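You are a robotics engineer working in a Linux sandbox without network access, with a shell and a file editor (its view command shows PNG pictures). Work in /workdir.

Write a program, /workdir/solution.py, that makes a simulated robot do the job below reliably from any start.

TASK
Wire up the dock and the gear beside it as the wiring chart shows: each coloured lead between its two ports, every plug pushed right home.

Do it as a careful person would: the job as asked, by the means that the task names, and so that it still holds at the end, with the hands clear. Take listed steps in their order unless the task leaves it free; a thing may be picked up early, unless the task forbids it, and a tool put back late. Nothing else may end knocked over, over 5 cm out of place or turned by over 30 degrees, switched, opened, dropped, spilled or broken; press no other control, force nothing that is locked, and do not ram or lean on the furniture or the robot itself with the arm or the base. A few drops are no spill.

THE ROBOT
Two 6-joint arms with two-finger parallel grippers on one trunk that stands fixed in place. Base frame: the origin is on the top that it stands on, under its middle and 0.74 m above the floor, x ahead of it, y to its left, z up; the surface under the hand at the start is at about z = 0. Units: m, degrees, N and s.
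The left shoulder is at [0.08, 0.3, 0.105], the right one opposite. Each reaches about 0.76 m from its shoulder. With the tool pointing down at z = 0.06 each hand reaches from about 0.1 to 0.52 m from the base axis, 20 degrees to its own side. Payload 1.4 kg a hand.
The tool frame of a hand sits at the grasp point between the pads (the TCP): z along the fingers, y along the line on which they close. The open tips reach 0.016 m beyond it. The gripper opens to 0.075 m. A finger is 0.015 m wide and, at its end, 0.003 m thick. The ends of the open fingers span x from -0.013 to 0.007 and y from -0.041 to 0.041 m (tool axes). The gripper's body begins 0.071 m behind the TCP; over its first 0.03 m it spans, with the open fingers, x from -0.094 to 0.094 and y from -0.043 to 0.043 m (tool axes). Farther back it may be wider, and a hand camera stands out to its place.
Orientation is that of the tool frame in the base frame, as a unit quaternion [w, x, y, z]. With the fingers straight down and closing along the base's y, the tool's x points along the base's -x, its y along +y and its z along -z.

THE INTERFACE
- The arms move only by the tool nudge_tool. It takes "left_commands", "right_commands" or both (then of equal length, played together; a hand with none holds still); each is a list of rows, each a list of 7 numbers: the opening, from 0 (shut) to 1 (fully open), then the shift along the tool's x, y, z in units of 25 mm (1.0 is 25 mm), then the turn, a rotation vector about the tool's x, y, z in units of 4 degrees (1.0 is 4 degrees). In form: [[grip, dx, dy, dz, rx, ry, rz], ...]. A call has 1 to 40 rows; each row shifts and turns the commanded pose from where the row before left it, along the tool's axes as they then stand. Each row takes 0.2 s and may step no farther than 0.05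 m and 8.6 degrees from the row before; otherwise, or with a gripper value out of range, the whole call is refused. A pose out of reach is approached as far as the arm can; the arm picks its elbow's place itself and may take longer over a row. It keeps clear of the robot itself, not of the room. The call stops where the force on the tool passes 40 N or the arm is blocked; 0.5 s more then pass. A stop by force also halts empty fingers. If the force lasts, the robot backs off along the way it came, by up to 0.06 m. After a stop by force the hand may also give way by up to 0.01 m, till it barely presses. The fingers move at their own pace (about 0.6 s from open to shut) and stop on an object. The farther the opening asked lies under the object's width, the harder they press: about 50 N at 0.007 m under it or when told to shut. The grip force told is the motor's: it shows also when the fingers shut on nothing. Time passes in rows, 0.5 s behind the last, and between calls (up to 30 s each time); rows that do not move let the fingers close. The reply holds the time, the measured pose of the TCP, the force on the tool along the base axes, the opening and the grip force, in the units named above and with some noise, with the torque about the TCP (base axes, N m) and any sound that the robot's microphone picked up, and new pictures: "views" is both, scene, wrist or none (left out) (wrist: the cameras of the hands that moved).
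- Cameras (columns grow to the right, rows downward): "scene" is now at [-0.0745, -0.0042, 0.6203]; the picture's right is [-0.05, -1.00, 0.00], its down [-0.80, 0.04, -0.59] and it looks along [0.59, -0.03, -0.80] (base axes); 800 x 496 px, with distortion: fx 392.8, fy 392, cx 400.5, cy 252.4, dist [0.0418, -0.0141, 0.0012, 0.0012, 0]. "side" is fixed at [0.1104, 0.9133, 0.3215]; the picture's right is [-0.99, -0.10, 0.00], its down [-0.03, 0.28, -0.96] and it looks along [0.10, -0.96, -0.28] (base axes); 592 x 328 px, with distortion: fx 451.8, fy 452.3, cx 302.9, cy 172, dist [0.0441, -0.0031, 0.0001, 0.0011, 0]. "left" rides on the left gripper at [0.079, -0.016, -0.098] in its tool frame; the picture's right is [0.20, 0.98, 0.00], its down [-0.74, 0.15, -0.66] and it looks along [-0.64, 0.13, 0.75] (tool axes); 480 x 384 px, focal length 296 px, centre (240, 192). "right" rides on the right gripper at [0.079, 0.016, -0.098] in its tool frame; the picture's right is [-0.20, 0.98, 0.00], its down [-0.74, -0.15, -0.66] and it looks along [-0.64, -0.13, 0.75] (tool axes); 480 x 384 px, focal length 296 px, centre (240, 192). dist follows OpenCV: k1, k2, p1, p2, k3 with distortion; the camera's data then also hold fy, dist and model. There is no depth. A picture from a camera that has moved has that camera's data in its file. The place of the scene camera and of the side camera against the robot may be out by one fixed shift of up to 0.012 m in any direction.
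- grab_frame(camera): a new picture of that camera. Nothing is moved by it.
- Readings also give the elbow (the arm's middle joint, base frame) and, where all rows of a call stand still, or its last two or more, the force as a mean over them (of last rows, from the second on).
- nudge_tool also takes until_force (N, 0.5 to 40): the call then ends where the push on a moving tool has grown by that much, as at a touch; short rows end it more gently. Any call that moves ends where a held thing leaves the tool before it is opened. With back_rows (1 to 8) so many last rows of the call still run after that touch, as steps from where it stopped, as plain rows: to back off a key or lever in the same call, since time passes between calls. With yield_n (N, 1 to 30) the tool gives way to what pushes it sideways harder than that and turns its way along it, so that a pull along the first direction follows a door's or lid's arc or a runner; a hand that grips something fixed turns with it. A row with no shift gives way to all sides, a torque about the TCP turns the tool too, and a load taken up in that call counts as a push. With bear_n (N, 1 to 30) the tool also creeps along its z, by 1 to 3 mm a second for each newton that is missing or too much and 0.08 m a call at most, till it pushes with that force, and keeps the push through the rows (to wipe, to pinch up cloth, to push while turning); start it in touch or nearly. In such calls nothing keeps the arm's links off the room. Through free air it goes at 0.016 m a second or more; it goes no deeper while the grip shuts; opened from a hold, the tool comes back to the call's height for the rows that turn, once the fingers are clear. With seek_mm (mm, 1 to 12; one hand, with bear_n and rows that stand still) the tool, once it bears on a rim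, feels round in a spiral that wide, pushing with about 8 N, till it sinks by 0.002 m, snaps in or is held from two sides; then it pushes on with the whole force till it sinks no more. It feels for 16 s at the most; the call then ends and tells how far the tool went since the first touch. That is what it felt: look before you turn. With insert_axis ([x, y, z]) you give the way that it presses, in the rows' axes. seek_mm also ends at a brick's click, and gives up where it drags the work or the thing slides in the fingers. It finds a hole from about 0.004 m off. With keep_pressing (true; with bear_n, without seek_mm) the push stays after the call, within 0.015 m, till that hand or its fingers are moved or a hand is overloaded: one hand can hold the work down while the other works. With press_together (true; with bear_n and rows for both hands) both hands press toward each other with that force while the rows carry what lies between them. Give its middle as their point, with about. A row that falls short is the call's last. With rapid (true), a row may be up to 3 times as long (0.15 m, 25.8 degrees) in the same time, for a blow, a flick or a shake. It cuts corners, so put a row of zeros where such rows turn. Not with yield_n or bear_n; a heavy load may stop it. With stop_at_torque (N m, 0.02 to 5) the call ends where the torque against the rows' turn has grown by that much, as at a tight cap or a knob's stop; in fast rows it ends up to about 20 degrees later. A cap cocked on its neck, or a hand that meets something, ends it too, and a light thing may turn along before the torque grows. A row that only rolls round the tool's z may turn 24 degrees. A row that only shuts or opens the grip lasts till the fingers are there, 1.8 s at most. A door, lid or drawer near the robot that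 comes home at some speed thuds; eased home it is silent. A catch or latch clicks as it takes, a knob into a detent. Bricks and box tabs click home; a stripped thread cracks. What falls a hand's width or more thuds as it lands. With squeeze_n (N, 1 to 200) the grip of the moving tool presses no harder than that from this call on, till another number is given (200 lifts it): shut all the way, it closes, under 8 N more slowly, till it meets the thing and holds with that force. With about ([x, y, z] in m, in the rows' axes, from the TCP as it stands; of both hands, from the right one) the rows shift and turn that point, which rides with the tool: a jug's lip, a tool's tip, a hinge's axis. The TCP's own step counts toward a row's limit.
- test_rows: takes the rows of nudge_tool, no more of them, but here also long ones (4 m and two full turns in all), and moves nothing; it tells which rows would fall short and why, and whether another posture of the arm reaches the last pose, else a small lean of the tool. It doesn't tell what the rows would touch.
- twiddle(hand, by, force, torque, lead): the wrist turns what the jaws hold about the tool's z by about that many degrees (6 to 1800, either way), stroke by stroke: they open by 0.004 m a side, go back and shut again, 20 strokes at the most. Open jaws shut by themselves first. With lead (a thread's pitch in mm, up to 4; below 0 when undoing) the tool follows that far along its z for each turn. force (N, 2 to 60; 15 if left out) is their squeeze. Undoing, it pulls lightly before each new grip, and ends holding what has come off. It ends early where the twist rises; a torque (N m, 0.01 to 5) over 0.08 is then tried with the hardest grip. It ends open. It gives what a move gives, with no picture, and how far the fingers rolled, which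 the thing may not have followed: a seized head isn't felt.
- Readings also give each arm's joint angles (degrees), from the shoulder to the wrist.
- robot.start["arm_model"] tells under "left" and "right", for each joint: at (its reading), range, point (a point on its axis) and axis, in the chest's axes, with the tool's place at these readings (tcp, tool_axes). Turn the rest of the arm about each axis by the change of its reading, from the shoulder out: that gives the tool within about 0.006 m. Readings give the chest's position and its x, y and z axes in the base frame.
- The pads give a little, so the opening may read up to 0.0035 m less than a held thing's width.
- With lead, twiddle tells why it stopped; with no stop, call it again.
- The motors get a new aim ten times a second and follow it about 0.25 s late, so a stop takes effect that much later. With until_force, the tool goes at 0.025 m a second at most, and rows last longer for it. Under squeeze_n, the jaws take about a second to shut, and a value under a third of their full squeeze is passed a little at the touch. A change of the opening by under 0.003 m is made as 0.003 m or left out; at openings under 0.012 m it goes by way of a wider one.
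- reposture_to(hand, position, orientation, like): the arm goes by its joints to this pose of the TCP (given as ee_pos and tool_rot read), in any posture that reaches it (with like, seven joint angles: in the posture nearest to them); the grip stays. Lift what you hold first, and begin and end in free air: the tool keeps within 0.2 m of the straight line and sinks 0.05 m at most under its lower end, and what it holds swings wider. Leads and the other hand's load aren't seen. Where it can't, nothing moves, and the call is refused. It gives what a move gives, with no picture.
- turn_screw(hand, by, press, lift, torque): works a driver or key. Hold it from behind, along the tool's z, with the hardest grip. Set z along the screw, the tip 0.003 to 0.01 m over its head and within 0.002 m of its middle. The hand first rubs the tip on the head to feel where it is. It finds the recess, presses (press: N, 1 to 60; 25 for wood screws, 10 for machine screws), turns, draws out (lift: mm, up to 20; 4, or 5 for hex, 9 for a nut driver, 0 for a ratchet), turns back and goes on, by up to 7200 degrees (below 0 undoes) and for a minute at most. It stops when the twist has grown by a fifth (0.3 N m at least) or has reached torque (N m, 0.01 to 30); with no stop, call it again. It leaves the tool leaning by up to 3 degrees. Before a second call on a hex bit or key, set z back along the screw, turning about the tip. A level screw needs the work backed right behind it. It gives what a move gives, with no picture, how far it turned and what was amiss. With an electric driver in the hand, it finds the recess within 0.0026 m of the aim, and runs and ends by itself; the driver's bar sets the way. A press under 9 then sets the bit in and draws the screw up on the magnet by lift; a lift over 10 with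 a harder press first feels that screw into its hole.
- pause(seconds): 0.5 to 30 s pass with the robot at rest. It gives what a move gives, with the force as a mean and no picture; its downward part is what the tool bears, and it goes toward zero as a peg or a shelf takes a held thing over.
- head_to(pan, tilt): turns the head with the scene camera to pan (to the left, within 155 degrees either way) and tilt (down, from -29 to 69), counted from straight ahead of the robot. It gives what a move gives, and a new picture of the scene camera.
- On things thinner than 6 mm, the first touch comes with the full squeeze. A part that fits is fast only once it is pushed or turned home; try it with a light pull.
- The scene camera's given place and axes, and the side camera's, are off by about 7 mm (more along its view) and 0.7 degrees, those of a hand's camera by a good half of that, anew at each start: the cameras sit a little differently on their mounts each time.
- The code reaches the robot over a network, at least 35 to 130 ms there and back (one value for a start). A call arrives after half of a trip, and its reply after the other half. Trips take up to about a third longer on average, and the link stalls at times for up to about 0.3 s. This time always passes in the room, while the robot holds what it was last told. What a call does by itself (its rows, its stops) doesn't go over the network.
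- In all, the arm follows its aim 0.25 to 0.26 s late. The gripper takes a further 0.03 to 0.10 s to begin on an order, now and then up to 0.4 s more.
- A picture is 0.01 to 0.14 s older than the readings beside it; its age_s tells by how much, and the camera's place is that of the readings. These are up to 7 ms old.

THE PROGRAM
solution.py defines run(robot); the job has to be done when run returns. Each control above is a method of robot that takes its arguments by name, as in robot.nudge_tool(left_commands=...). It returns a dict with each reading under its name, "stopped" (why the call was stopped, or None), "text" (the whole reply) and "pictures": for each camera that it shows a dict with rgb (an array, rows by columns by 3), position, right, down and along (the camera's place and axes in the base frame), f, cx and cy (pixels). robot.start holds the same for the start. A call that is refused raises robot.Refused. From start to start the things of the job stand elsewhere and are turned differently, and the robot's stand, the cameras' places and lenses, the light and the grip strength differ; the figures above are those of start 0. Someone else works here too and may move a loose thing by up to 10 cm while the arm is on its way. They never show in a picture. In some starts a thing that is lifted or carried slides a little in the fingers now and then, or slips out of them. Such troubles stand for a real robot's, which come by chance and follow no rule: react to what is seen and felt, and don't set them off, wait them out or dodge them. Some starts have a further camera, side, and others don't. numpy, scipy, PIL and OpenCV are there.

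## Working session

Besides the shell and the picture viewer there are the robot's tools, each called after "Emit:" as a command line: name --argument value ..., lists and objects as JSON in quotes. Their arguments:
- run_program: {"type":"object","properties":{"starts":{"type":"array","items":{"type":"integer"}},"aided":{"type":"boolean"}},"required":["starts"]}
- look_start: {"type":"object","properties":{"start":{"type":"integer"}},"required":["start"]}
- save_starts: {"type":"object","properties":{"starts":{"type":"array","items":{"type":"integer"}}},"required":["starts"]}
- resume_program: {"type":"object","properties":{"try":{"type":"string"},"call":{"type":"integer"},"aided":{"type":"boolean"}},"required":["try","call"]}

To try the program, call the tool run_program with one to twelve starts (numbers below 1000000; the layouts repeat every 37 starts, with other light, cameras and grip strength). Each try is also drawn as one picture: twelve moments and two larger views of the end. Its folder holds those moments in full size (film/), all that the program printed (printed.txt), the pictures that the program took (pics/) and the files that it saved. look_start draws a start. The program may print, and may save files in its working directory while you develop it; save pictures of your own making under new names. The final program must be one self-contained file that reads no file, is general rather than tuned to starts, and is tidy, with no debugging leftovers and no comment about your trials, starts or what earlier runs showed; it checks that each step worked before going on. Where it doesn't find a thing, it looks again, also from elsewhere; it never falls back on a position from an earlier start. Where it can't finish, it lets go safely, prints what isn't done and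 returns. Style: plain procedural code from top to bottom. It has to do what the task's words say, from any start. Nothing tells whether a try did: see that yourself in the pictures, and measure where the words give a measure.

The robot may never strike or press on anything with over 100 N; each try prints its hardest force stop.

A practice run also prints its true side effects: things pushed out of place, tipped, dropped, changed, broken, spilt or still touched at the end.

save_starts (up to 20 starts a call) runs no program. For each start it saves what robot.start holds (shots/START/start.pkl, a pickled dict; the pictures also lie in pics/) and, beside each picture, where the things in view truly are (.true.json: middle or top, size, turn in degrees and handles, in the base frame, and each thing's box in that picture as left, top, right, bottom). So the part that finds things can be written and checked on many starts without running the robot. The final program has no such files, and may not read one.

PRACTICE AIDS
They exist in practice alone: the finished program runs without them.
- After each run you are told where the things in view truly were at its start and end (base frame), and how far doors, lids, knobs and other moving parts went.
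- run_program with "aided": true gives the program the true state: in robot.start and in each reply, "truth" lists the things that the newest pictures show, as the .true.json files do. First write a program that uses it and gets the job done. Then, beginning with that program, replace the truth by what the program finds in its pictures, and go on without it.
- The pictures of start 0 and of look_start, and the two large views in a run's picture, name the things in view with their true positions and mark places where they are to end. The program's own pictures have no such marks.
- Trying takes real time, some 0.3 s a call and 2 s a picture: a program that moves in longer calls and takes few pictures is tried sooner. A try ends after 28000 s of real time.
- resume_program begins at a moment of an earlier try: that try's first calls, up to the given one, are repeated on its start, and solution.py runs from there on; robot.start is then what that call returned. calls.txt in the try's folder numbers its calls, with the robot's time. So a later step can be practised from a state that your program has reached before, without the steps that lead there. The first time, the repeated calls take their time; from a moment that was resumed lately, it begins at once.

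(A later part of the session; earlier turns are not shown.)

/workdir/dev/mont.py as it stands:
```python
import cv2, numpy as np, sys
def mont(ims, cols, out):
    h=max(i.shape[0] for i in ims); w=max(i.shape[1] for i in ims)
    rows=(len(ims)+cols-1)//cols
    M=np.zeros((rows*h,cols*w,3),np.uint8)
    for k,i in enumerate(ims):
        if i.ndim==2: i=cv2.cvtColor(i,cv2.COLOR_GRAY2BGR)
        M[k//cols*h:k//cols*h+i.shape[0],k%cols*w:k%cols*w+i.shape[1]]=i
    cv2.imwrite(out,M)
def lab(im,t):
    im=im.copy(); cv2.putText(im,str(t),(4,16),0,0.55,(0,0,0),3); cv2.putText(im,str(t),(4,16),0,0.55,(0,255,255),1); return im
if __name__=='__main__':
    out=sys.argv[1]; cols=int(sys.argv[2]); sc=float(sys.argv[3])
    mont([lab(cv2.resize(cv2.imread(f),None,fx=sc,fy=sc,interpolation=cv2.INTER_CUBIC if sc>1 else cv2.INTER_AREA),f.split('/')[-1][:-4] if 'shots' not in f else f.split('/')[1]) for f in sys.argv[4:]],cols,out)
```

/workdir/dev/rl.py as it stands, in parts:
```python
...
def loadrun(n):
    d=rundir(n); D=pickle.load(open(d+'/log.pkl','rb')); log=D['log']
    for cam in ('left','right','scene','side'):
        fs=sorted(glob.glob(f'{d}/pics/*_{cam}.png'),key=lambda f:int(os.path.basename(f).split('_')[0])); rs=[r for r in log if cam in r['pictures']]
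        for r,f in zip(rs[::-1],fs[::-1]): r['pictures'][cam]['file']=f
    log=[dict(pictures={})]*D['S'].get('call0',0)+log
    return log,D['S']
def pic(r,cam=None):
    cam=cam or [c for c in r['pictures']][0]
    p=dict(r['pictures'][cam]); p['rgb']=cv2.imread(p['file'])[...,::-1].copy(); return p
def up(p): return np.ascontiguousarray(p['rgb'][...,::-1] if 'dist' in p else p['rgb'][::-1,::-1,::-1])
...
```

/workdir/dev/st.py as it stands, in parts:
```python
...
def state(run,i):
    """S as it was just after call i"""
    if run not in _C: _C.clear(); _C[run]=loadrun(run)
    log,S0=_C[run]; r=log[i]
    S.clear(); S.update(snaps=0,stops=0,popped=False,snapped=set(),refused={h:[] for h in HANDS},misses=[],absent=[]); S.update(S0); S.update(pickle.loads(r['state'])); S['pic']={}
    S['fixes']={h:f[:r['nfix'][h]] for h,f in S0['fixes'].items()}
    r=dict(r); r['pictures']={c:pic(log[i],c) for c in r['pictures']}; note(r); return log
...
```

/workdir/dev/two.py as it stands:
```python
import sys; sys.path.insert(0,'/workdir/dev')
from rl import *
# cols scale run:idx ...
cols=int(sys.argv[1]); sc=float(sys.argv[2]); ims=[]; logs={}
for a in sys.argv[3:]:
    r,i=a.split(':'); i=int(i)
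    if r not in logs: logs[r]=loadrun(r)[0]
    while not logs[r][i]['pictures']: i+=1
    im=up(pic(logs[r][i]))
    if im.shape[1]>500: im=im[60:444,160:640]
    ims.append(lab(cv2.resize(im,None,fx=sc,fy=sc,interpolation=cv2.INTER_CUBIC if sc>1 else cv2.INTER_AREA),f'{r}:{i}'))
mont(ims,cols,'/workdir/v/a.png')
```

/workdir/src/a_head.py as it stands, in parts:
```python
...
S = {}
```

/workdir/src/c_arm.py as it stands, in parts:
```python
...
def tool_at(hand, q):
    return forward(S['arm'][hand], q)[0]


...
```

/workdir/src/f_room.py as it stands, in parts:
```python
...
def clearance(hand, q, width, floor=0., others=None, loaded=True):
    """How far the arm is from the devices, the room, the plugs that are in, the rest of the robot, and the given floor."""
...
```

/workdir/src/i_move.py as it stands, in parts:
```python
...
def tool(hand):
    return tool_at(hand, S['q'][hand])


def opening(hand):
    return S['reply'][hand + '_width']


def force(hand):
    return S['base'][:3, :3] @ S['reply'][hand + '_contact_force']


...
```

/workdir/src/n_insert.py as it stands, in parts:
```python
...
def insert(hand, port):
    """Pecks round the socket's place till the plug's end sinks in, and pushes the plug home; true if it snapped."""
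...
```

View /workdir/v/a.png

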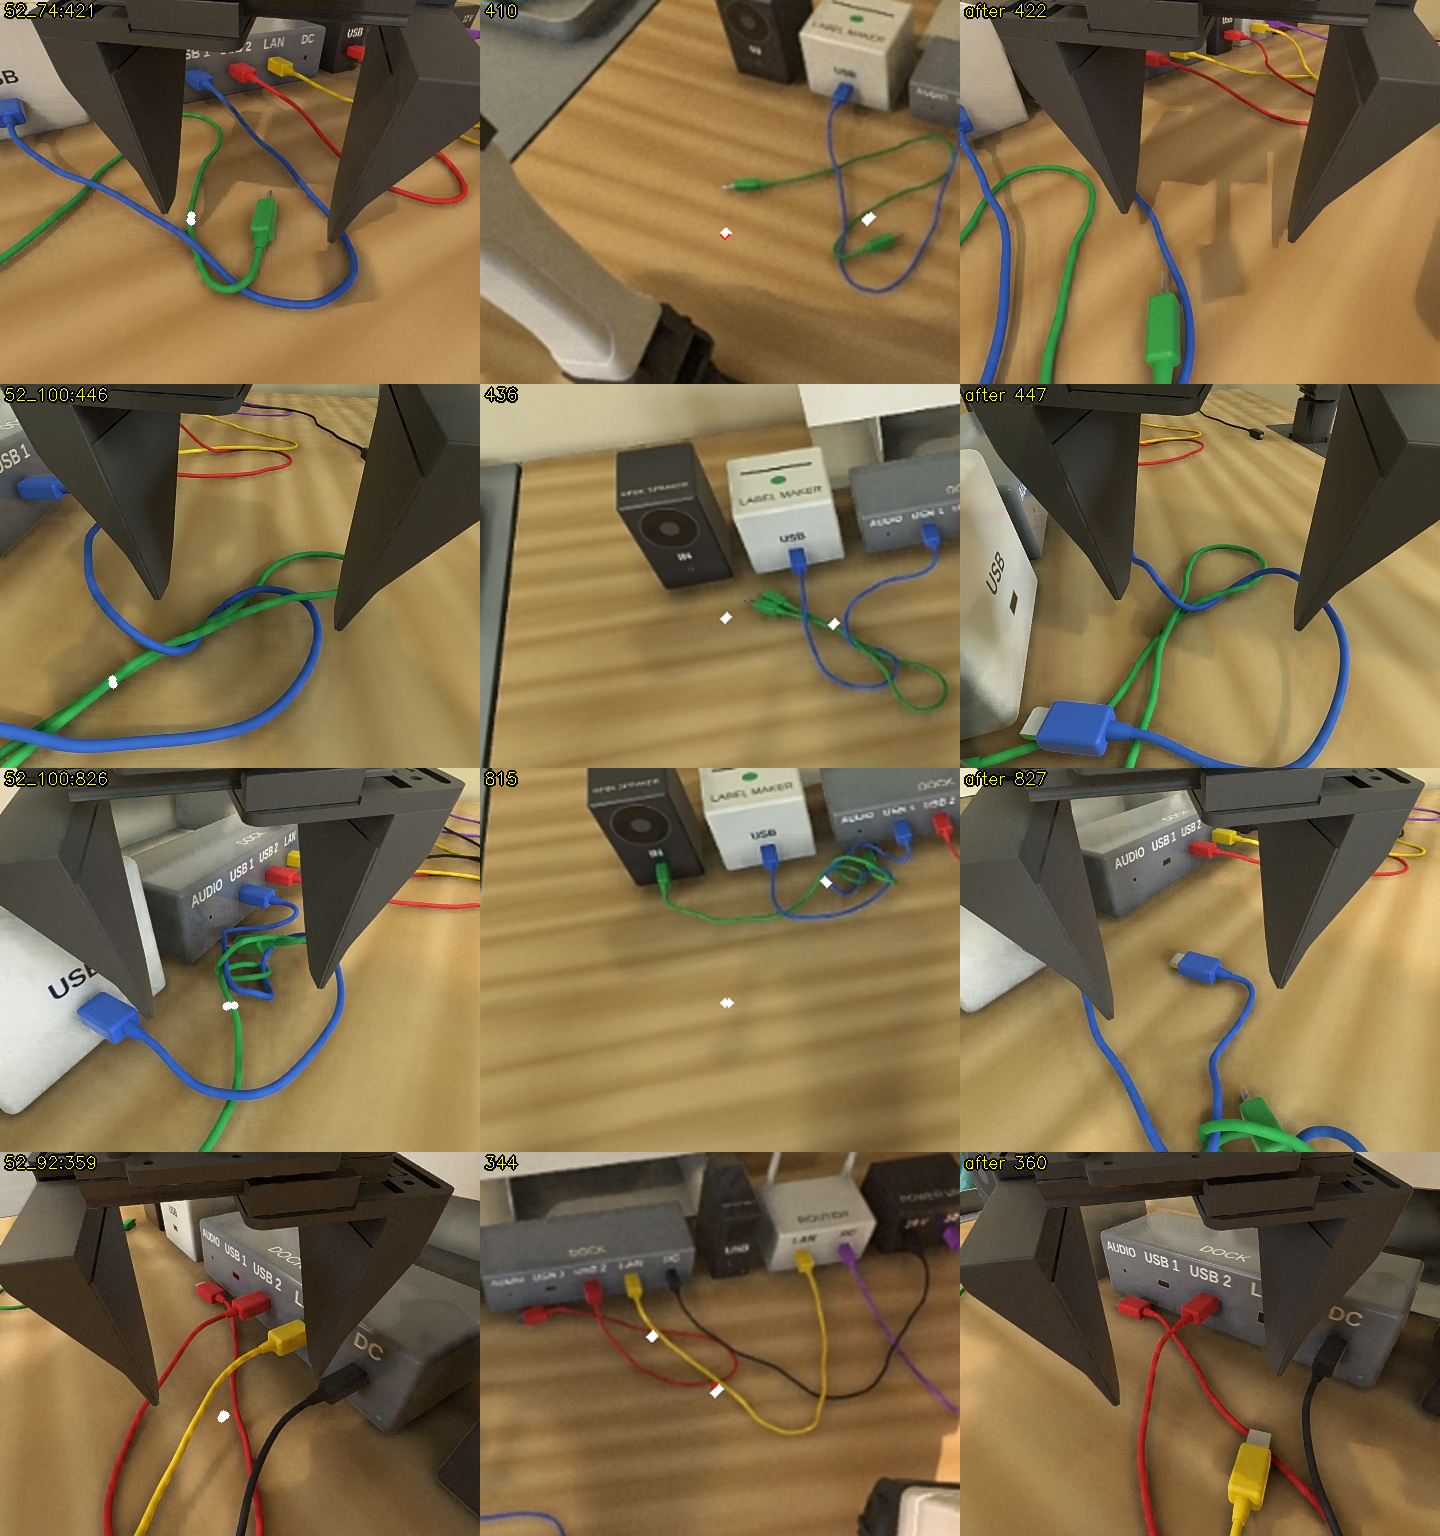

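```bash
cd /workdir && rm -f v/a.png; cat > dev/sc.py <<'EOF'
# cols x0 y0 w h scale run:idx ... : crops of the last scene picture at or before idx
import sys; sys.path.insert(0,'/workdir/dev')
from rl import *
cols,x0,y0,w,h=map(int,sys.argv[1:6]); sc=float(sys.argv[6]); ims=[]; logs={}
for a in sys.argv[7:]:
    r,i=a.split(':'); i=int(i)
    if r not in logs: logs[r]=loadrun(r)[0]
    while 'scene' not in logs[r][i]['pictures']: i-=1
    im=up(pic(logs[r][i],'scene'))[y0:y0+h,x0:x0+w]
    ims.append(lab(cv2.resize(im,None,fx=sc,fy=sc,interpolation=cv2.INTER_CUBIC),f'{r}:{i}'))
mont(ims,cols,'/workdir/v/a.png')
EOF
python3 dev/sc.py 4 360 100 380 300 1.25 52_82:64 52_82:560 52_82:630 52_82:686 52_82:779 52_82:855 52_82:936 52_82:1045; ./an 52_82 | cut -c1-150 | sed -n 6,9p; grep choose_plug runs/052_start82/dbg.txt | cut -c1-110 | sed -n 1,14p
```

```text
449 yellow(2,-291,0) Lr451-
630 None
677 None
682 None t019 DRAG(-302,-334,108)
64 choose_plug -> purple [ -14.3 -204.     6.5] yaw 77.0 pitch 0.0 roll 0.0 sure 0.76 [11] t 107 
108 choose_plug -> purple [ -72.2 -195.9    6.5] yaw 85.3 pitch 0.0 roll 0.0 sure 0.93 [9] t 192 
141 choose_plug -> purple [ -16.2 -207.     6.5] yaw 77.5 pitch 0.0 roll 0.0 sure 0.82 [11] t 244 
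282 choose_plug -> purple [   3.9 -350.3    6.5] yaw -0.5 pitch 0.0 roll 0.0 sure 0.76 [11] t 463 
333 choose_plug -> red [-101.7   13.3    6. ] yaw 95.0 pitch 0.0 roll 0.0 sure 0.96 [7] t 534 
365 choose_plug -> red [-154.8   13.7    6. ] yaw 95.1 pitch 0.0 roll 0.0 sure 0.94 [4] t 582 
397 choose_plug -> yellow [-221.5  -55.8    7. ] yaw 56.5 pitch 0.0 roll 0.0 sure 0.79 [8] t 630 
449 choose_plug -> yellow [   2.5 -291.3    7. ] yaw 0.1 pitch 0.0 roll 0.0 sure 0.64 [5] t 713 
456 choose_plug -> yellow [-266.5  -82.9    7. ] yaw 71.6 pitch 0.0 roll 0.0 sure 0.93 [5] t 731 
498 choose_plug -> green [-84.6 253.5   6. ] yaw 80.9 pitch 0.0 roll 0.0 sure 0.94 [2] t 798 
529 choose_plug -> green [-132.   264.1    6. ] yaw 60.7 pitch 0.0 roll 0.0 sure 0.97 [0] t 846 
563 choose_plug -> blue [-289.2  335.9    6. ] yaw 75.7 pitch 0.0 roll 0.0 sure 0.96 [3] t 899 
596 choose_plug -> blue [-342.8  354.3    6. ] yaw 99.6 pitch 0.0 roll 0.0 sure 0.86 [1] t 948 
630 choose_plug -> None None t 1006 
```

View /workdir/v/a.png

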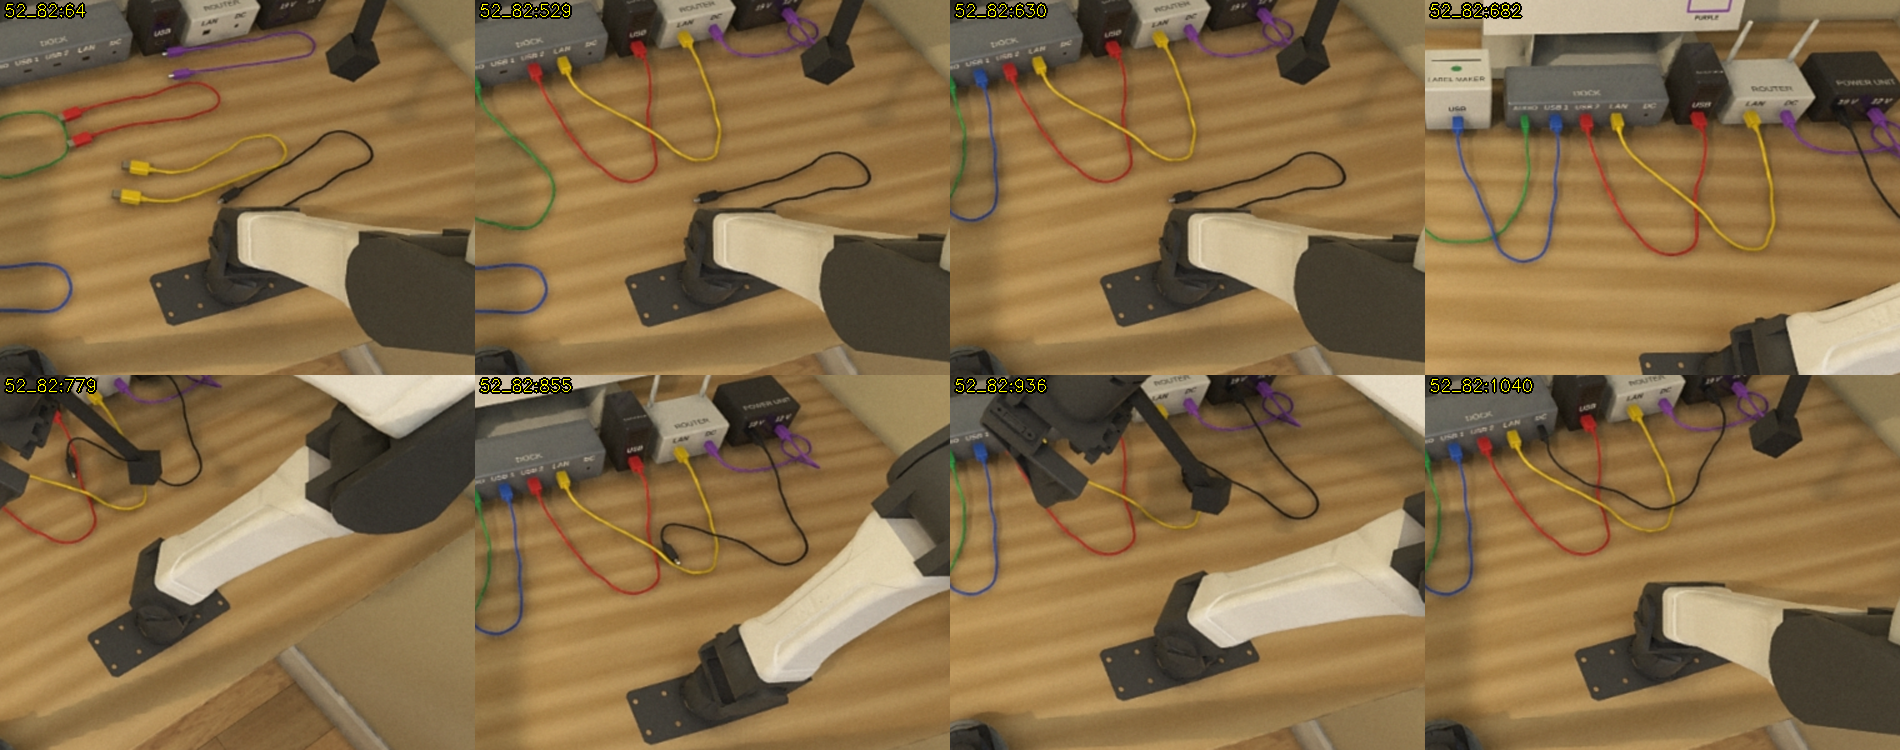

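```bash
cd /workdir && for s in 92 77 95 86 81 108 93 83; do ./an 52_$s | cut -c1-300; done; W=200 ./lg 52_109 150 170 | cut -c1-200; grep -h -B1 -A1 "stopped\|N on the" runs/052_start109/dbg.txt | cut -c1-250 | head
```

```text
== 052_start92 plain 8
162 black(-343,-169,98) Lr163 t131 LOST168 R- Lr172(-340,-166,107) t019 DRAG(-250,-251,140) Lr183(-203,-217,74) t117 inr6T@208p1
294 red(-22,91,113) Lr295 PASS- DRAG-
333 red(-21,92,103) Lr334 PASS- DRAG-
339 red(-18,93,103) t006 t016 POP357 DRAG(-74,-31,47)
359 FOLLOW red(-74,-31,47) Lr361(-17,88,94) t181 R110 Lr375(-92,95,114) ROLL0.0 t018 DRAG(-83,35,94) Lr384(-92,36,115) t170 R170 inr7T@424p2 ?5=inf ?5=inf ?7=1.0
443 yellow(-106,-128,17) Lr444c92 t150 R150 NOSNAP480[10,-1,3] anewT inr5T@491p1
540 blue(-325,355,95) Ll541 t171 PASS(-159,217,30) Ll551(-170,222,39)c0x91 t168 inl1T@575p1
613 green(-65,399,50) Ll614 t107 inl0T@641p1 ?3=1.0
== 052_start77 plain 7
204 red(-34,7,105) Lr205 t173 F40214 R170 inr7F@294p13 Lr306(-107,-106,68)c45 t170 R173 inr7F@392p13 Lr404(-121,-225,-12) t170 R166 inr7T@436p1
474 yellow(-239,-58,57) Lr475 t150 R150 BLOCK506 inr8T@509p1
515 yellow(-280,-41,79) Lr516 t150 R150 inr5T@570p4
576 green(-63,240,121) Ll577 t109 PASS(-158,107,30) Ll587(-165,116,62)c63 t109 R112 inl2F@601p0 Lr613(-149,110,25) t112 NOSNAP643[8,0,-2] anewT inr2T@656p1 ?2=1.0
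698 blue(-75,457,57) Ll699 t166 inl3T@723p1 ?3=1.3 NOSNAP747[9,-2,0] anewF PRESS3
== 052_start95 plain 8
69 purple(-30,-243,100) Lr70 t123 R120 inr11F@84p0 Lr96(-148,-398,76) t120 PASS(-127,-498,-120) Lr106(-151,-475,-172) t120 R120 NOSNAP148[4,2,-2] anewT inr11T@160p2
329 yellow(-226,22,100) Lr330c1x41 t022 DRAG(-191,-68,105) Lr340(-214,7,94)c1x38 t020 DRAG(-210,-114,91) Lr350(-175,-86,92)c0x39 t150 R150 inr8T@401p4
506 green(-154,498,175) Ll507c12 t110 PASS(-158,337,30) Ll518(-204,407,111) t110 R110 inl0T@550p1
596 None
601 None t025 DRAG(-296,-372,99)
615 FOLLOW black(-296,-372,99) Lr617(-320,-299,107)c14x-6 t018 DRAG(-261,-329,162) Lr627(-216,-293,95)c4 t120 PASS(-137,-164,-60) Lr637(-149,-125,171) t160 PASS(-144,-166,-90) Lr647(-157,-130,169) t160 PASS(-107,-129,60) Lr657(-129,-132,111) t120 R123 BLOCK730 BLOCK731 NOSNAP734[0,-3,0] inr6F@736p7 
== 052_start86 plain 8
190 red(-88,-13,75) Lr191c43x42 t051 DRAG(-108,-126,75) Lr201(-71,-21,76)c0x59x63 t024 DRAG(-101,-148,77) Lr210(-67,-135,62) t167 inr7T@235p1
339 green(40,429,88) Ll340c1 t109 R105 NOSNAP369[16,9,7] inl2F@370p1 F40371 Lr383(-94,92,-16) t105 inr2T@408p1
456 None
461 None t000 t000 DRAG(-325,545,180)
482 FOLLOW black(-325,545,180) Ll484-
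489 None DRAG- DRAG- DRAG-
497 FOLLOW None Lr500- Lr503- Lr513- Lr523- Lr525- Lr535- Lr537- Lr541(-311,-154,65)c95
541 SEARCH black(-311,-154,65) Lr544-
547 None Lr550- Lr567- Lr570(-310,-152,64)c90
570 SEARCH black(-310,-152,64) Lr572(-310,-155,65)c93 t000 R- Lr579(-317,-150,63) t020 DRAG(-271,-227,129) Lr590(-199,-229,48)c1 t116 inr6T@615p1
621 black(-117,-252,-25) Lr622 t116 inr10T@647p1 ?5=3.2 ?5=3.2 NOSNAP680[14,0,1] anewF PRESS5
== 052_start81 plain 8
65 purple(-33,-215,101) Lr66 t120 R119 F4094 inr11T@97p1
182 black(-338,-153,122) Lr183 PASS- DRAG-
236 yellow(-239,-102,109) Lr237c38x94x98 t149 R150 inr5F@250p0 Lr262(-219,-54,55) t149 R151 inr5T@293p1
363 black(-338,-153,121) t020 DRAG(-123,-310,-128)
373 FOLLOW black(-123,-310,-128) Lr375-
380 black(-342,-157,147) t024 DRAG(-118,-394,122)
394 FOLLOW black(-118,-394,122) Lr397(-258,-250,122) t120 PASS(-197,-198,-60) Lr408(-249,-140,-152)c17 t170 PASS(-204,-172,90) Lr419(-247,-124,157)c0x40x44x48 t020 DRAG(-180,-166,146) Lr428(-157,-142,146)c0x-9 t020 DRAG(-176,-189,52) Lr438(-266,-126,138) reach t- R- Lr442(-267,-126,141) t119 R120 in
481 green(-38,246,93) Ll482 t110 R110 inl2F@496p0 Lr508(-152,201,78) t107 inr2T@533p1
== 052_start108 plain 9
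60 black(-56,-365,95) Lr61c90x68x72x76 t024 DRAG(-78,-435,67) Lr72(-51,-362,100)c12 t119 R115 inr10T@106p1 ?10=1.0 NOSNAP128[9,2,-1] anewF PRESS10
450 green(-75,140,63) Ll451c124 t000 R- Ll459(-57,135,44)c88 t024 DRAG(-134,102,19) Ll468(-103,86,12)c13x57x61 DRAG- t109 R112 NOFEEL489 inl0F@490p0 Ll502(-163,340,54) t109 NOSNAP529[11,-1,-2] F40537 anewT inl0T@540p1
546 green(-61,82,-42) Ll547c15x22x26 t024 DRAG(-125,146,-42) Ll557(-121,91,-63) t109 inl2T@583p1
== 052_start93 plain 9
60 purple(-23,-285,113) Lr61 t122 R011 Lr75c0x-9 t020 DRAG(-78,-354,82) Lr84(-120,-347,143)c8 t124 PASS(-163,-451,60) Lr94(-177,-426,99)c2 t137 R- Lr105(-185,-375,116) t022 DRAG(-131,-411,153) Lr114(-96,-385,113) t119 R119 inr11T@147p1
257 black(-268,-171,102) Lr258c42 t119 R056 Lr272 t117 inr10T@297p1 ?10=1.0
369 yellow(-211,45,75) Ll370 t151 R149 NOSNAP404[9,0,0] anewT inl5T@416p1
== 052_start83 plain 12

151 feel [-10.1 -3.6 4.1] [1.4 -1.5 15.2] [3.5 -2.3 17.5] [4.2 -2.4 18.4] [1.9 -1.9 20.2] True
155 peck 0.0 0.3 [-6.4 -2.6 -2] [-1.7 -0.2 0.2] [0.5 0.7 0.1] [1.8 0.8 2.8] [-9 -2 -3]
157 push False [2.4 0.5 3.5] [3.5 -0.1 5.9]
162 peck 0.0 -0.7 [-7 -1.7 -4] [-1.1 0.3 0.1] [1.1 -0.8 0.3] [2.6 -0.9 2.9] [-10 -2 -3]
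164 push False [4.4 -0.7 6.3] [20.7 -0 22.1]
165 plug_in right black 10 -> False
167 >> stopped in row 2 (right hand): the force on the tool passed its limit at 60 N (the readings are from after the stop); the commanded pose is now the measured one
169 put_away right 10 -> None
170 look_at_port 10 -> inf
165 plug_in right black 10 -> False  t 243 
167    >> stopped in row 2 (right hand): the force on the tool passed its limit at 60 N (the readings are from after the stop); the commanded pose is now the measured one
169 put_away right 10 -> None  t 247 
```

```bash
cd /workdir && cat > dev/q15.py <<'EOF'
exec(open('/workdir/dev/st.py').read())
run,h,a,b=sys.argv[1],sys.argv[2],int(sys.argv[3]),int(sys.argv[4])
for i in range(a,b+1):
    log=state(run,i); T=tool(h); A=tool_at(h,log[i]['aim'][h]); R=T[:3,:3]
    print(i,(T[:3,3]*1000).round(1),'aim',(A[:3,3]*1000).round(1),'tilt %.0f yaw %.0f'%(np.degrees(np.arcsin(-R[2,0])),np.degrees(np.arctan2(-R[0,1],R[1,1]))),'F',force(h).round(),'w %.1f'%(opening(h)*1000),'clear %.1f'%(1000*clearance(h,S['q'][h],opening(h),-.05,loaded=False)),log[i]['stopped'] or '', list(log[i]['pictures']))
EOF
python3 dev/q15.py 52_109 right 160 170; cat src/f_room.py; for f in runs/04[689]_*/dbg.txt runs/05[0-2]_*/dbg.txt; do grep -o "^[0-9]* .*limit at [0-9]* N" $f | awk -v f=$(echo $f | cut -c6-17) '$(NF-1)>43{print f,$1,$(NF-1)}'; done
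```

```text
160 [ -53.1 -409.6   39.5] aim [ -50.7 -408.7   41.4] tilt 43 yaw -0 F [-4. -1. -1.] w 11.6 clear 33.1  []
161 [ -51.  -410.8   39.5] aim [ -47.2 -409.    40.5] tilt 43 yaw -0 F [-5. -1.  0.] w 11.6 clear 31.6  []
162 [ -49.5 -410.7   41.8] aim [ -24.3 -408.6   61.1] tilt 44 yaw -1 F [-10.  -2.  -3.] w 11.6 clear 31.7  []
163 [ -47.7 -410.4   45.2] aim [ -16.5 -408.1   69.7] tilt 44 yaw -1 F [-14.  -2.  -1.] w 11.6 clear 32.4  []
164 [ -31.9 -409.    57.2] aim [  -5.6 -407.6   78.9] tilt 48 yaw -2 F [-11.  -1.   2.] w 6.2 clear 16.2  []
165 [ -74.5 -408.3   61.8] aim [ -77.1 -409.7   61.4] tilt 43 yaw -0 F [ 4. -0. -0.] w 6.0 clear 43.1  []
166 [-167.6 -405.6   52.8] aim [-170.3 -408.    52. ] tilt 39 yaw 1 F [ 3. -0. -0.] w 6.0 clear 25.3  []
167 [-166.5 -407.9   48.7] aim [-170.3 -408.    21.9] tilt 40 yaw 0 F [-5. -1.  3.] w 5.9 clear 23.7 stopped in row 2 (right hand): the force on the tool passed its limit at 60 N (the readings are from after the stop); the commanded pose is now the measured one []
168 [-169.7 -409.    47.9] aim [-166.5 -407.9   48.7] tilt 39 yaw 0 F [ 1.  3. -1.] w 27.9 clear 23.3  []
169 [-167.3 -408.1   77.4] aim [-169.7 -408.9   77.9] tilt 40 yaw 0 F [ 0.  0. -2.] w 27.9 clear 30.9  []
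170 [ -57.8 -414.7   72.1] aim [ -55.  -411.5   75. ] tilt -0 yaw -1 F [-8. -2. -2.] w 74.7 clear 12.6  ['right']


# ---------------------------------------------------------------- keeping clear of things

WALL_Y = -.65
BOXES = np.array([[0, right, -1, depth, left, height] for left, right, height, depth, _ in DEVICES.values()] + [
    [.05, -.36, -1, .09, -.23, .17],  # the router's aerials
    [.09, -.29, -1, 1, .19, .25], [.15, -.29, -1, 1, .19, .6],  # the chart on its stand
    [.24, -2, -1, 1, 2, 2], [-2, -2, -1, 2, WALL_Y, 2]])
FINGER = np.array([  # three cross-sections of a finger from its tip up, in tool axes, y from its pad outward
    [[6.7, 0, 16], [6.7, 2.9, 16], [-5.5, 0, 16], [-5.5, 2.5, 16]],
    [[6.7, .9, -11], [6.7, 7.8, -11], [-28.6, .9, -10], [-28.6, 4, -10]],
    [[6.7, 3.3, -51], [6.7, 24.3, -51], [-82, 3.3, -41.5], [-82, 15, -41.5]]]) / 1000
FINGER_POINTS = np.r_[np.linspace(FINGER[0], FINGER[1], 5).reshape(-1, 3), np.linspace(FINGER[1], FINGER[2], 8)[1:].reshape(-1, 3),
                      [[-.094, 0, -.043], [-.094, .02, -.043], [-.094, .02, -.06], [-.045, .033, -.052], [.007, .033, -.052]]]
PALM = np.array([[x, y, -.073, .012] for x in (-.082, -.043, -.004) for y in (-.036, 0, .036)] + [[-.043, 0, z, .038] for z in (-.105, -.14, -.175)])


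def arm_balls(hand, q, width, loaded=True):
    """Points on the fingers, then balls that cover a held plug, the rest of the hand and the arm down to its shoulder."""
    T, axes, points = forward(S['arm'][hand], q)
    lens, fingers = S['mount'][hand], FINGER_POINTS + [0, width / 2, 0]
    cube = lens[:3, 3] - .012 * lens[:3, 2]
    rise = np.cross(points[3] - points[2], axes[2]) * .23
    load = apply(S['load'][hand], [[.008, 0, 0], [-.006, 0, 0]]) if loaded and hand in S['load'] else np.zeros((0, 3))
    centres = np.r_[apply(T, np.r_[fingers, fingers * [1, -1, 1], load, [cube, cube * [.5, .5, 1] - [0, 0, .008]], PALM[:, :3]]),
                    [points[4] + .028 * axes[4], points[3]], np.linspace(points[3], points[2] + rise, 5)[1:], np.linspace(points[2], points[1], 4)]
    return centres, np.r_[np.zeros(2 * len(fingers)), [.007] * len(load), .014, .008, PALM[:, 3], [.055] * 2, [.06] * 8]


def fixed_balls():
    """Balls that cover the head's pole and both arms' feet."""
    left, right = (moved(S['base'], S['cal'][hand][:6]) for hand in HANDS)
    pole = apply((left + right) / 2, np.linspace([0, 0, .03], [-.11, 0, .58], 9))
    feet = [apply(base, [.06, y, z]) for base, y in ((left, .3), (right, -.3)) for z in (.03, .1)]
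    return np.r_[pole, feet], np.r_[[.065] * 2, [.04] * 7, [.055] * 4]


def robot_balls(hand):
    """Balls that cover the other arm and the robot's fixed parts."""
    other = HANDS[hand == 'left']
    (centres, radii), (fixed, sizes) = arm_balls(other, S['q'][other], .075), fixed_balls()
    keep = (radii > 0) | (np.arange(len(radii)) % 5 == 0)
    return np.r_[centres[keep], fixed], np.r_[radii[keep] + .02, sizes + np.r_[np.zeros(9), 0, .025, 0, .025]]


def clearance(hand, q, width, floor=0., others=None, loaded=True):
    """How far the arm is from the devices, the room, the plugs that are in, the rest of the robot, and the given floor."""
    centres, radii = arm_balls(hand, q, width, loaded)
    plugged = [[-.055, PORTS[n][3] - .009, -1, 0, PORTS[n][3] + .009, .038] for n in S['home']]
    boxes = np.r_[BOXES, np.reshape(plugged, (-1, 6))]
    out = np.maximum(boxes[:, :3] - centres[:, None], centres[:, None] - boxes[:, 3:])
    room = (np.linalg.norm(np.maximum(out, 0), axis=2) + np.minimum(out.max(2), 0)).min(1)
    room = np.minimum(room, np.minimum(centres[:, 2] - floor, centres[:, 0] - S['base'][0, 3] + .21))
    balls, sizes = robot_balls(hand) if others is None else others
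    body = (cdist(centres[:-4], np.r_[balls, centres[-3:]]) - np.r_[sizes, radii[-3:] - .025]).min(1)
    return min((room - radii).min(), (body - radii[:-4])[:-2].min())


def way_clearance(hand, a, b, width, floor, least):
    """True if the arm keeps the least clearance on its way from the joints a to b."""
    others, count = robot_balls(hand), int(np.abs(b - a) @ [.5, .5, .4, .2, .2, .1] / .015) + 2
    shares = sorted(np.linspace(0, 1, count)[1:], key=lambda s: s * 4.7 % 1)
    return all(clearance(hand, a + (b - a) * s, width, floor, others) > least for s in shares)


def find_way(hand, a, b, width):
    """Joint readings that lead from a to b with the fingers above the leads, or None."""
    floor = .012
    least = min(.012, clearance(hand, a, width, floor) - .002, clearance(hand, b, width, floor) - .002)

    def raised(q, back, up):
        return joints_for(hand, shifted(tool_at(hand, q), -back, 0, up), q, 0)

    def ways():
        yield [b]
        lifts = ((0, .03), (.04, .02), (.04, .06), (0, .1), (.08, .12))
        for lift in lifts:
            yield [raised((a + b) / 2, *lift), b]
            yield [raised(a, *lift), raised(b, *lift), b]
            yield [raised(a, *lift), raised((a + b) / 2, lift[0] * 2, lift[1] * 1.5), raised(b, *lift), b]
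        for share in () if hand in S['load'] else (.5, .2, .8, 0, 1):
            for lean in (0, -20, 15):
                middle = np.r_[a[0] + (b[0] - a[0]) * share, np.radians([lean, 95 - .75 * lean, 80, 90, 0])]
                yield [middle, b]
                for lift in lifts[1:4]:
                    yield [raised(a, *lift), middle, raised(b, *lift), b]
    for way in ways():
        if all(q is not None for q in way) and all(way_clearance(hand, p, q, width, floor, least) for p, q in zip([a] + way, way)):
            return way
    return None
049_start40/ 302 44
049_start49/ 475 50
049_start55/ 255 47
052_start109 167 60
052_start82/ 69 47
```

```bash
cd /workdir && W=170 ./lg 52_77 204 436 | cut -c1-170 | grep -v "peck" | head -40; W=170 ./lg 52_77 225 260 | grep peck | cut -c1-150; rm -f v/a.png; python3 dev/two.py 4 1 52_77:216 52_77:220 52_77:225 52_77:316 52_77:320 52_77:325 52_77:420 52_77:428
```

```text
204 choose_plug -> red [-34.3 7.2 6] yaw 105.3 sure 0.86 [7]
205 look_closely right -> red [-27.2 7.7 6] yaw 106.6 sure 1.09 clutter 0
209 take right 0.0299 -> 0.0173 off [-0.6 -1.1 1] F [-2 -0 5]
212 carry right 0.0299 -> True
214 >> stopped in row 11 (right hand): the force on the tool passed its limit at 40 N (the readings are from after the stop); the commanded pose is now the measured one
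216 take_in_two_grips right 0.0299 -> 0.0170 [-76.6 -42.7 6] yaw 72.0 off [-2.3 -4.8 0.5]
219 rear_rise right red -> 0.0044 tilt 43.3 tcp in plug [-32.2 0 11.7]
228 feel [-10.4 -0.9 3.7] [2.9 0.2 15.3] [9.6 0.5 22.6] [-5.8 -0.5 7.4] [1 0.2 13.7] [1.5 -0.2 14.1] [2 -1 14.7] [-0.4 -0.4 15.7] True
294 plug_in right red 7 -> False
298 put_away right 7 -> None
306 look_closely right -> red [-107.1 -106.1 6] yaw 68.0 sure 1.07 clutter 45
310 take right 0.0290 -> 0.0170 off [0.3 0.3 -0.2] F [-4 -2 1]
313 carry right 0.0290 -> True
317 take_in_two_grips right 0.0290 -> 0.0173 [-88.6 -82.7 6] yaw 72.0 off [-4.3 2 9.8]
320 rear_rise right red -> None tilt 46.2 tcp in plug [-26.5 0 20.9]
326 feel [-11.3 -1.2 3.3] [1.3 0.1 13.4] [4.8 0.2 16.9] [5.7 -0.3 17.7] [2.9 1.1 18.6] True
392 plug_in right red 7 -> False
396 put_away right 7 -> None
404 look_closely right -> red [-121.2 -225.9 6] yaw -12.1 sure 1.13 clutter 0
408 take right 0.0290 -> 0.0170 off [0.1 -0.4 -0.6] F [2 1 3]
411 carry right 0.0290 -> True
415 take_in_two_grips right 0.0290 -> 0.0166 [-123.6 -231.2 6] yaw -36.0 off [-5.6 2.6 0.2]
418 rear_rise right red -> 0.0008 tilt 43.2 tcp in plug [-33.1 0 11.4]
424 feel [-11 -1.3 2.9] [-1.1 0.1 10.9] [-0.7 -0.2 11.5] [0.1 -0.7 12.2] [-3.1 0 12.9] True
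436 push True [4.1 -3.2 3.1] [6.5 -3.2 3.8] [7.9 -3.4 4] [12.5 -3.8 6.4] [14 -4.4 5.7] [12.9 -4.1 3.6] [10 -2 1.6] [9.6 -2.5 1.4]
436 plug_in right red 7 -> True
232 peck 0.0 0.3 [-8 -0.3 -2.9] [-1.1 -1.6 1.4] [-0 -0.6 -2.1] [1 -2.3 -0.4] [-8 -1 -2]
237 peck 0.0 -0.7 [-5 -0.3 -1.3] [-4.9 -1.1 -3.3] [-0.1 -0.2 -2.3] [0.8 -1.5 -1.2] [-10 -1 -0]
242 peck 0.0 1.3 [-4.9 -0.2 1.2] [-2.5 -1.2 0.7] [-0.2 -0 -1.4] [1.2 -0.5 -0.2] [-11 -2 -1]
247 peck 0.0 -1.7 [-7.7 -0.8 -5.4] [-0.5 -0.9 -0.4] [-0.2 -0 -2.8] [0.9 -0.7 -1.5] [-7 -1 1]
252 peck 0.0 2.3 [-6 0.1 1.3] [-1 -0.6 2.7] [-0.2 -0.5 0.1] [1.2 -2 1.7] [-12 -0 -3]
257 peck 1.1 0.3 [-7.3 -0.7 -1.8] [-2.4 0.9 -0.5] [-0.2 1.3 -1.4] [0.9 0.2 -0.1] [-8 -0 -1]
```

View /workdir/v/a.png

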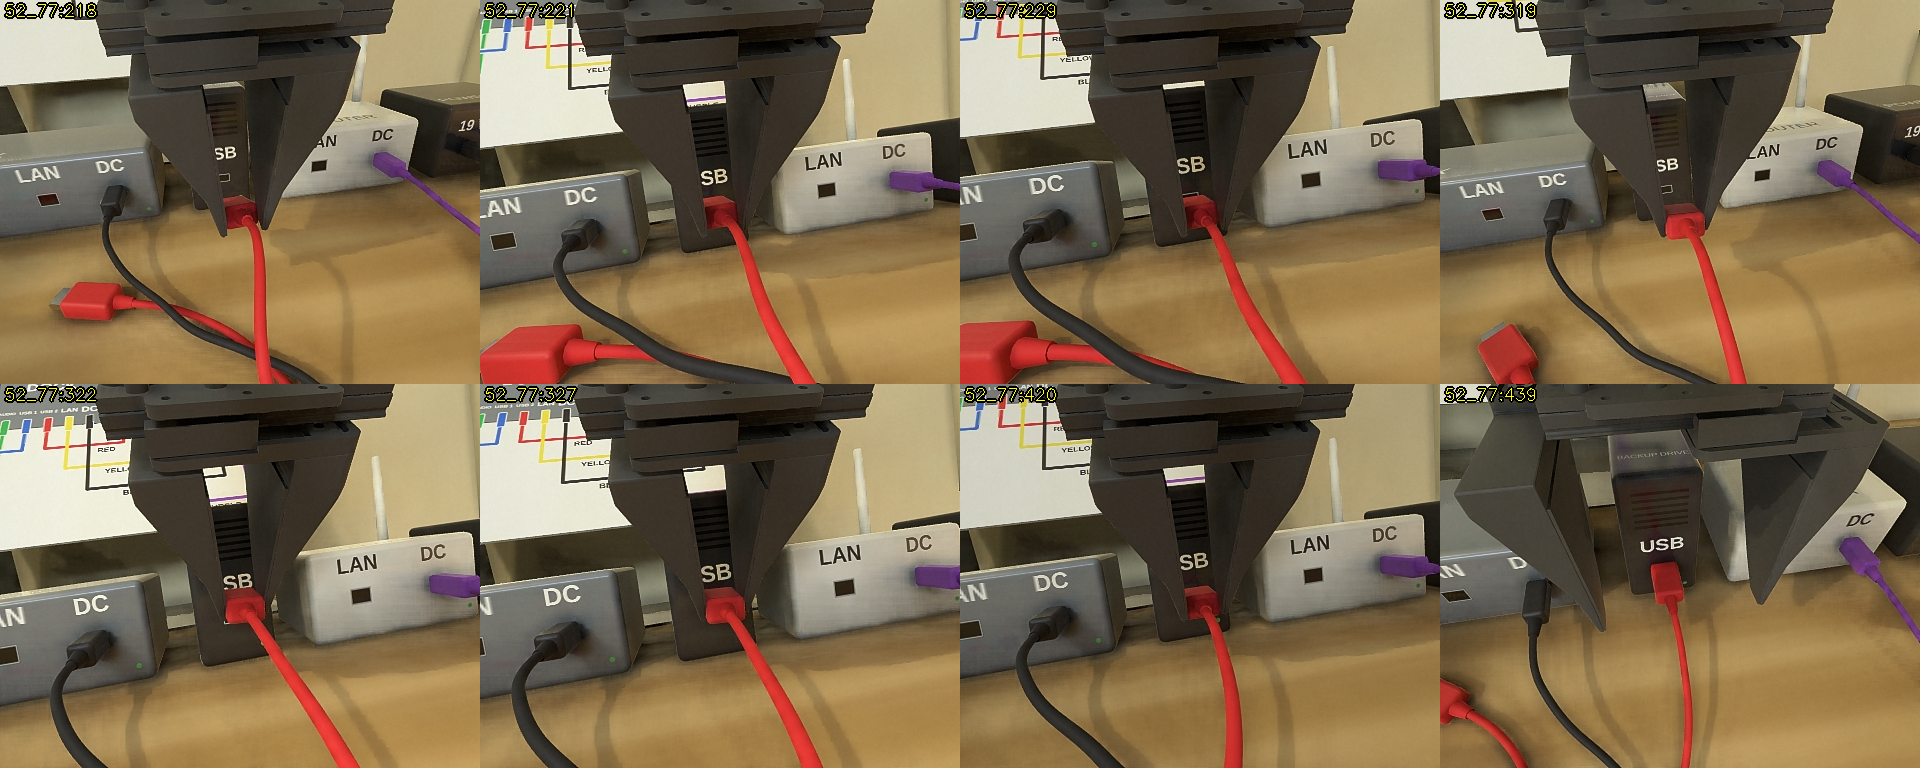

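```bash
cd /workdir && cat > dev/rise.py <<'EOF'
import glob,re,sys,numpy as np
R=[]
for f in sorted(glob.glob('/workdir/runs/%s_*/dbg.txt'%sys.argv[1])):
    cur=None
    for l in open(f):
        w=l.split()
        if w[1]=='rear_rise':
            v=list(map(float,re.findall(r'\[([-\d\. e]+)\]',l)[0].split())); cur=[None if w[5]=='None' else float(w[5])*1000,v[2],v[0],0,w[3],f[14:26]+':'+w[0]]
        elif w[1]=='peck' and cur: cur[3]+=1
        elif w[1]=='plug_in' and cur: R.append(cur+[w[6]=='True', int(w[0])-int(cur[5].split(':')[1])]); cur=None
def st(name,S):
    if S: print('%-16s n %3d ok %3d (%.0f%%) pecks %.1f'%(name,len(S),sum(r[6] for r in S),100*np.mean([r[6] for r in S]),np.mean([r[3] for r in S])))
R=[r for r in R if r[7]>0]
st('None',[r for r in R if r[0] is None])
for a,b in ((-9,-2),(-2,-1),(-1,0),(0,1),(1,2),(2,3),(3,4),(4,9)): st('rise %d..%d'%(a,b),[r for r in R if r[0] is not None and a<=r[0]<b])
for a,b in ((0,8),(8,10),(10,12),(12,13),(13,14),(14,16),(16,30)): st('height %d..%d'%(a,b),[r for r in R if a<=r[1]<b])
print([(r[5],r[4],r[1],r[6],r[3]) for r in R if r[0] is None])
EOF
python3 dev/rise.py '0[45][02689]'
```

```text
None             n  32 ok  14 (44%) pecks 7.2
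rise -9..-2      n  18 ok  12 (67%) pecks 4.1
rise -2..-1      n  10 ok   8 (80%) pecks 2.3
rise -1..0       n  46 ok  44 (96%) pecks 1.2
rise 0..1        n 258 ok 257 (100%) pecks 1.1
rise 1..2        n 236 ok 236 (100%) pecks 1.1
rise 2..3        n  90 ok  86 (96%) pecks 1.8
rise 3..4        n  32 ok  29 (91%) pecks 2.6
rise 4..9        n  31 ok  23 (74%) pecks 3.3
height 8..10     n  14 ok  14 (100%) pecks 1.2
height 10..12    n 580 ok 553 (95%) pecks 1.5
height 12..13    n 129 ok 120 (93%) pecks 2.0
height 13..14    n  19 ok  16 (84%) pecks 2.9
height 14..16    n   9 ok   6 (67%) pecks 3.0
height 16..30    n   2 ok   0 (0%) pecks 13.0
[('042_start12/:348', 'black', 12.0, False, 13), ('042_start15/:280', 'yellow', 10.6, True, 1), ('042_start15/:311', 'yellow', 10.9, True, 1), ('042_start30/:227', 'yellow', 10.6, True, 1), ('042_start7/d:401', 'green', 11.4, False, 13), ('046_start13/:306', 'yellow', 11.8, True, 8), ('046_start14/:643', 'yellow', 11.3, False, 13), ('046_start14/:737', 'yellow', 9.9, True, 1), ('046_start16/:210', 'green', 20.9, False, 13), ('046_start16/:723', 'blue', 12.0, False, 13), ('046_start24/:174', 'black', 11.2, False, 13), ('046_start25/:369', 'blue', 10.5, False, 13), ('046_start3/d:386', 'yellow', 11.7, False, 13), ('048_start1/d:281', 'yellow', 10.6, False, 2), ('048_start1/d:466', 'blue', 11.3, False, 13), ('048_start29/:460', 'green', 14.2, False, 13), ('048_start37/:335', 'yellow', 10.6, True, 2), ('048_start42/:296', 'yellow', 10.4, True, 1), ('048_start45/:558', 'black', 11.9, True, 1), ('048_start72/:241', 'red', 12.2, False, 13), ('049_start40/:348', 'yellow', 10.6, False, 5), ('049_start40/:423', 'yellow', 10.2, False, 1), ('049_start40/:655', 'yellow', 10.6, False, 13), ('049_start40/:753', 'yellow', 12.1, False, 1), ('049_start40/:807',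 'yellow', 11.6, True, 1), ('049_start44/:80', 'purple', 11.1, True, 2), ('049_start44/:547', 'green', 11.3, False, 13), ('049_start58/:82', 'purple', 12.1, True, 8), ('049_start64/:409', 'black', 10.7, True, 1), ('049_start71/:516', 'green', 12.7, True, 9), ('052_start77/:320', 'red', 20.9, False, 13), ('052_start77/:620', 'green', 12.0, True, 1)]
```

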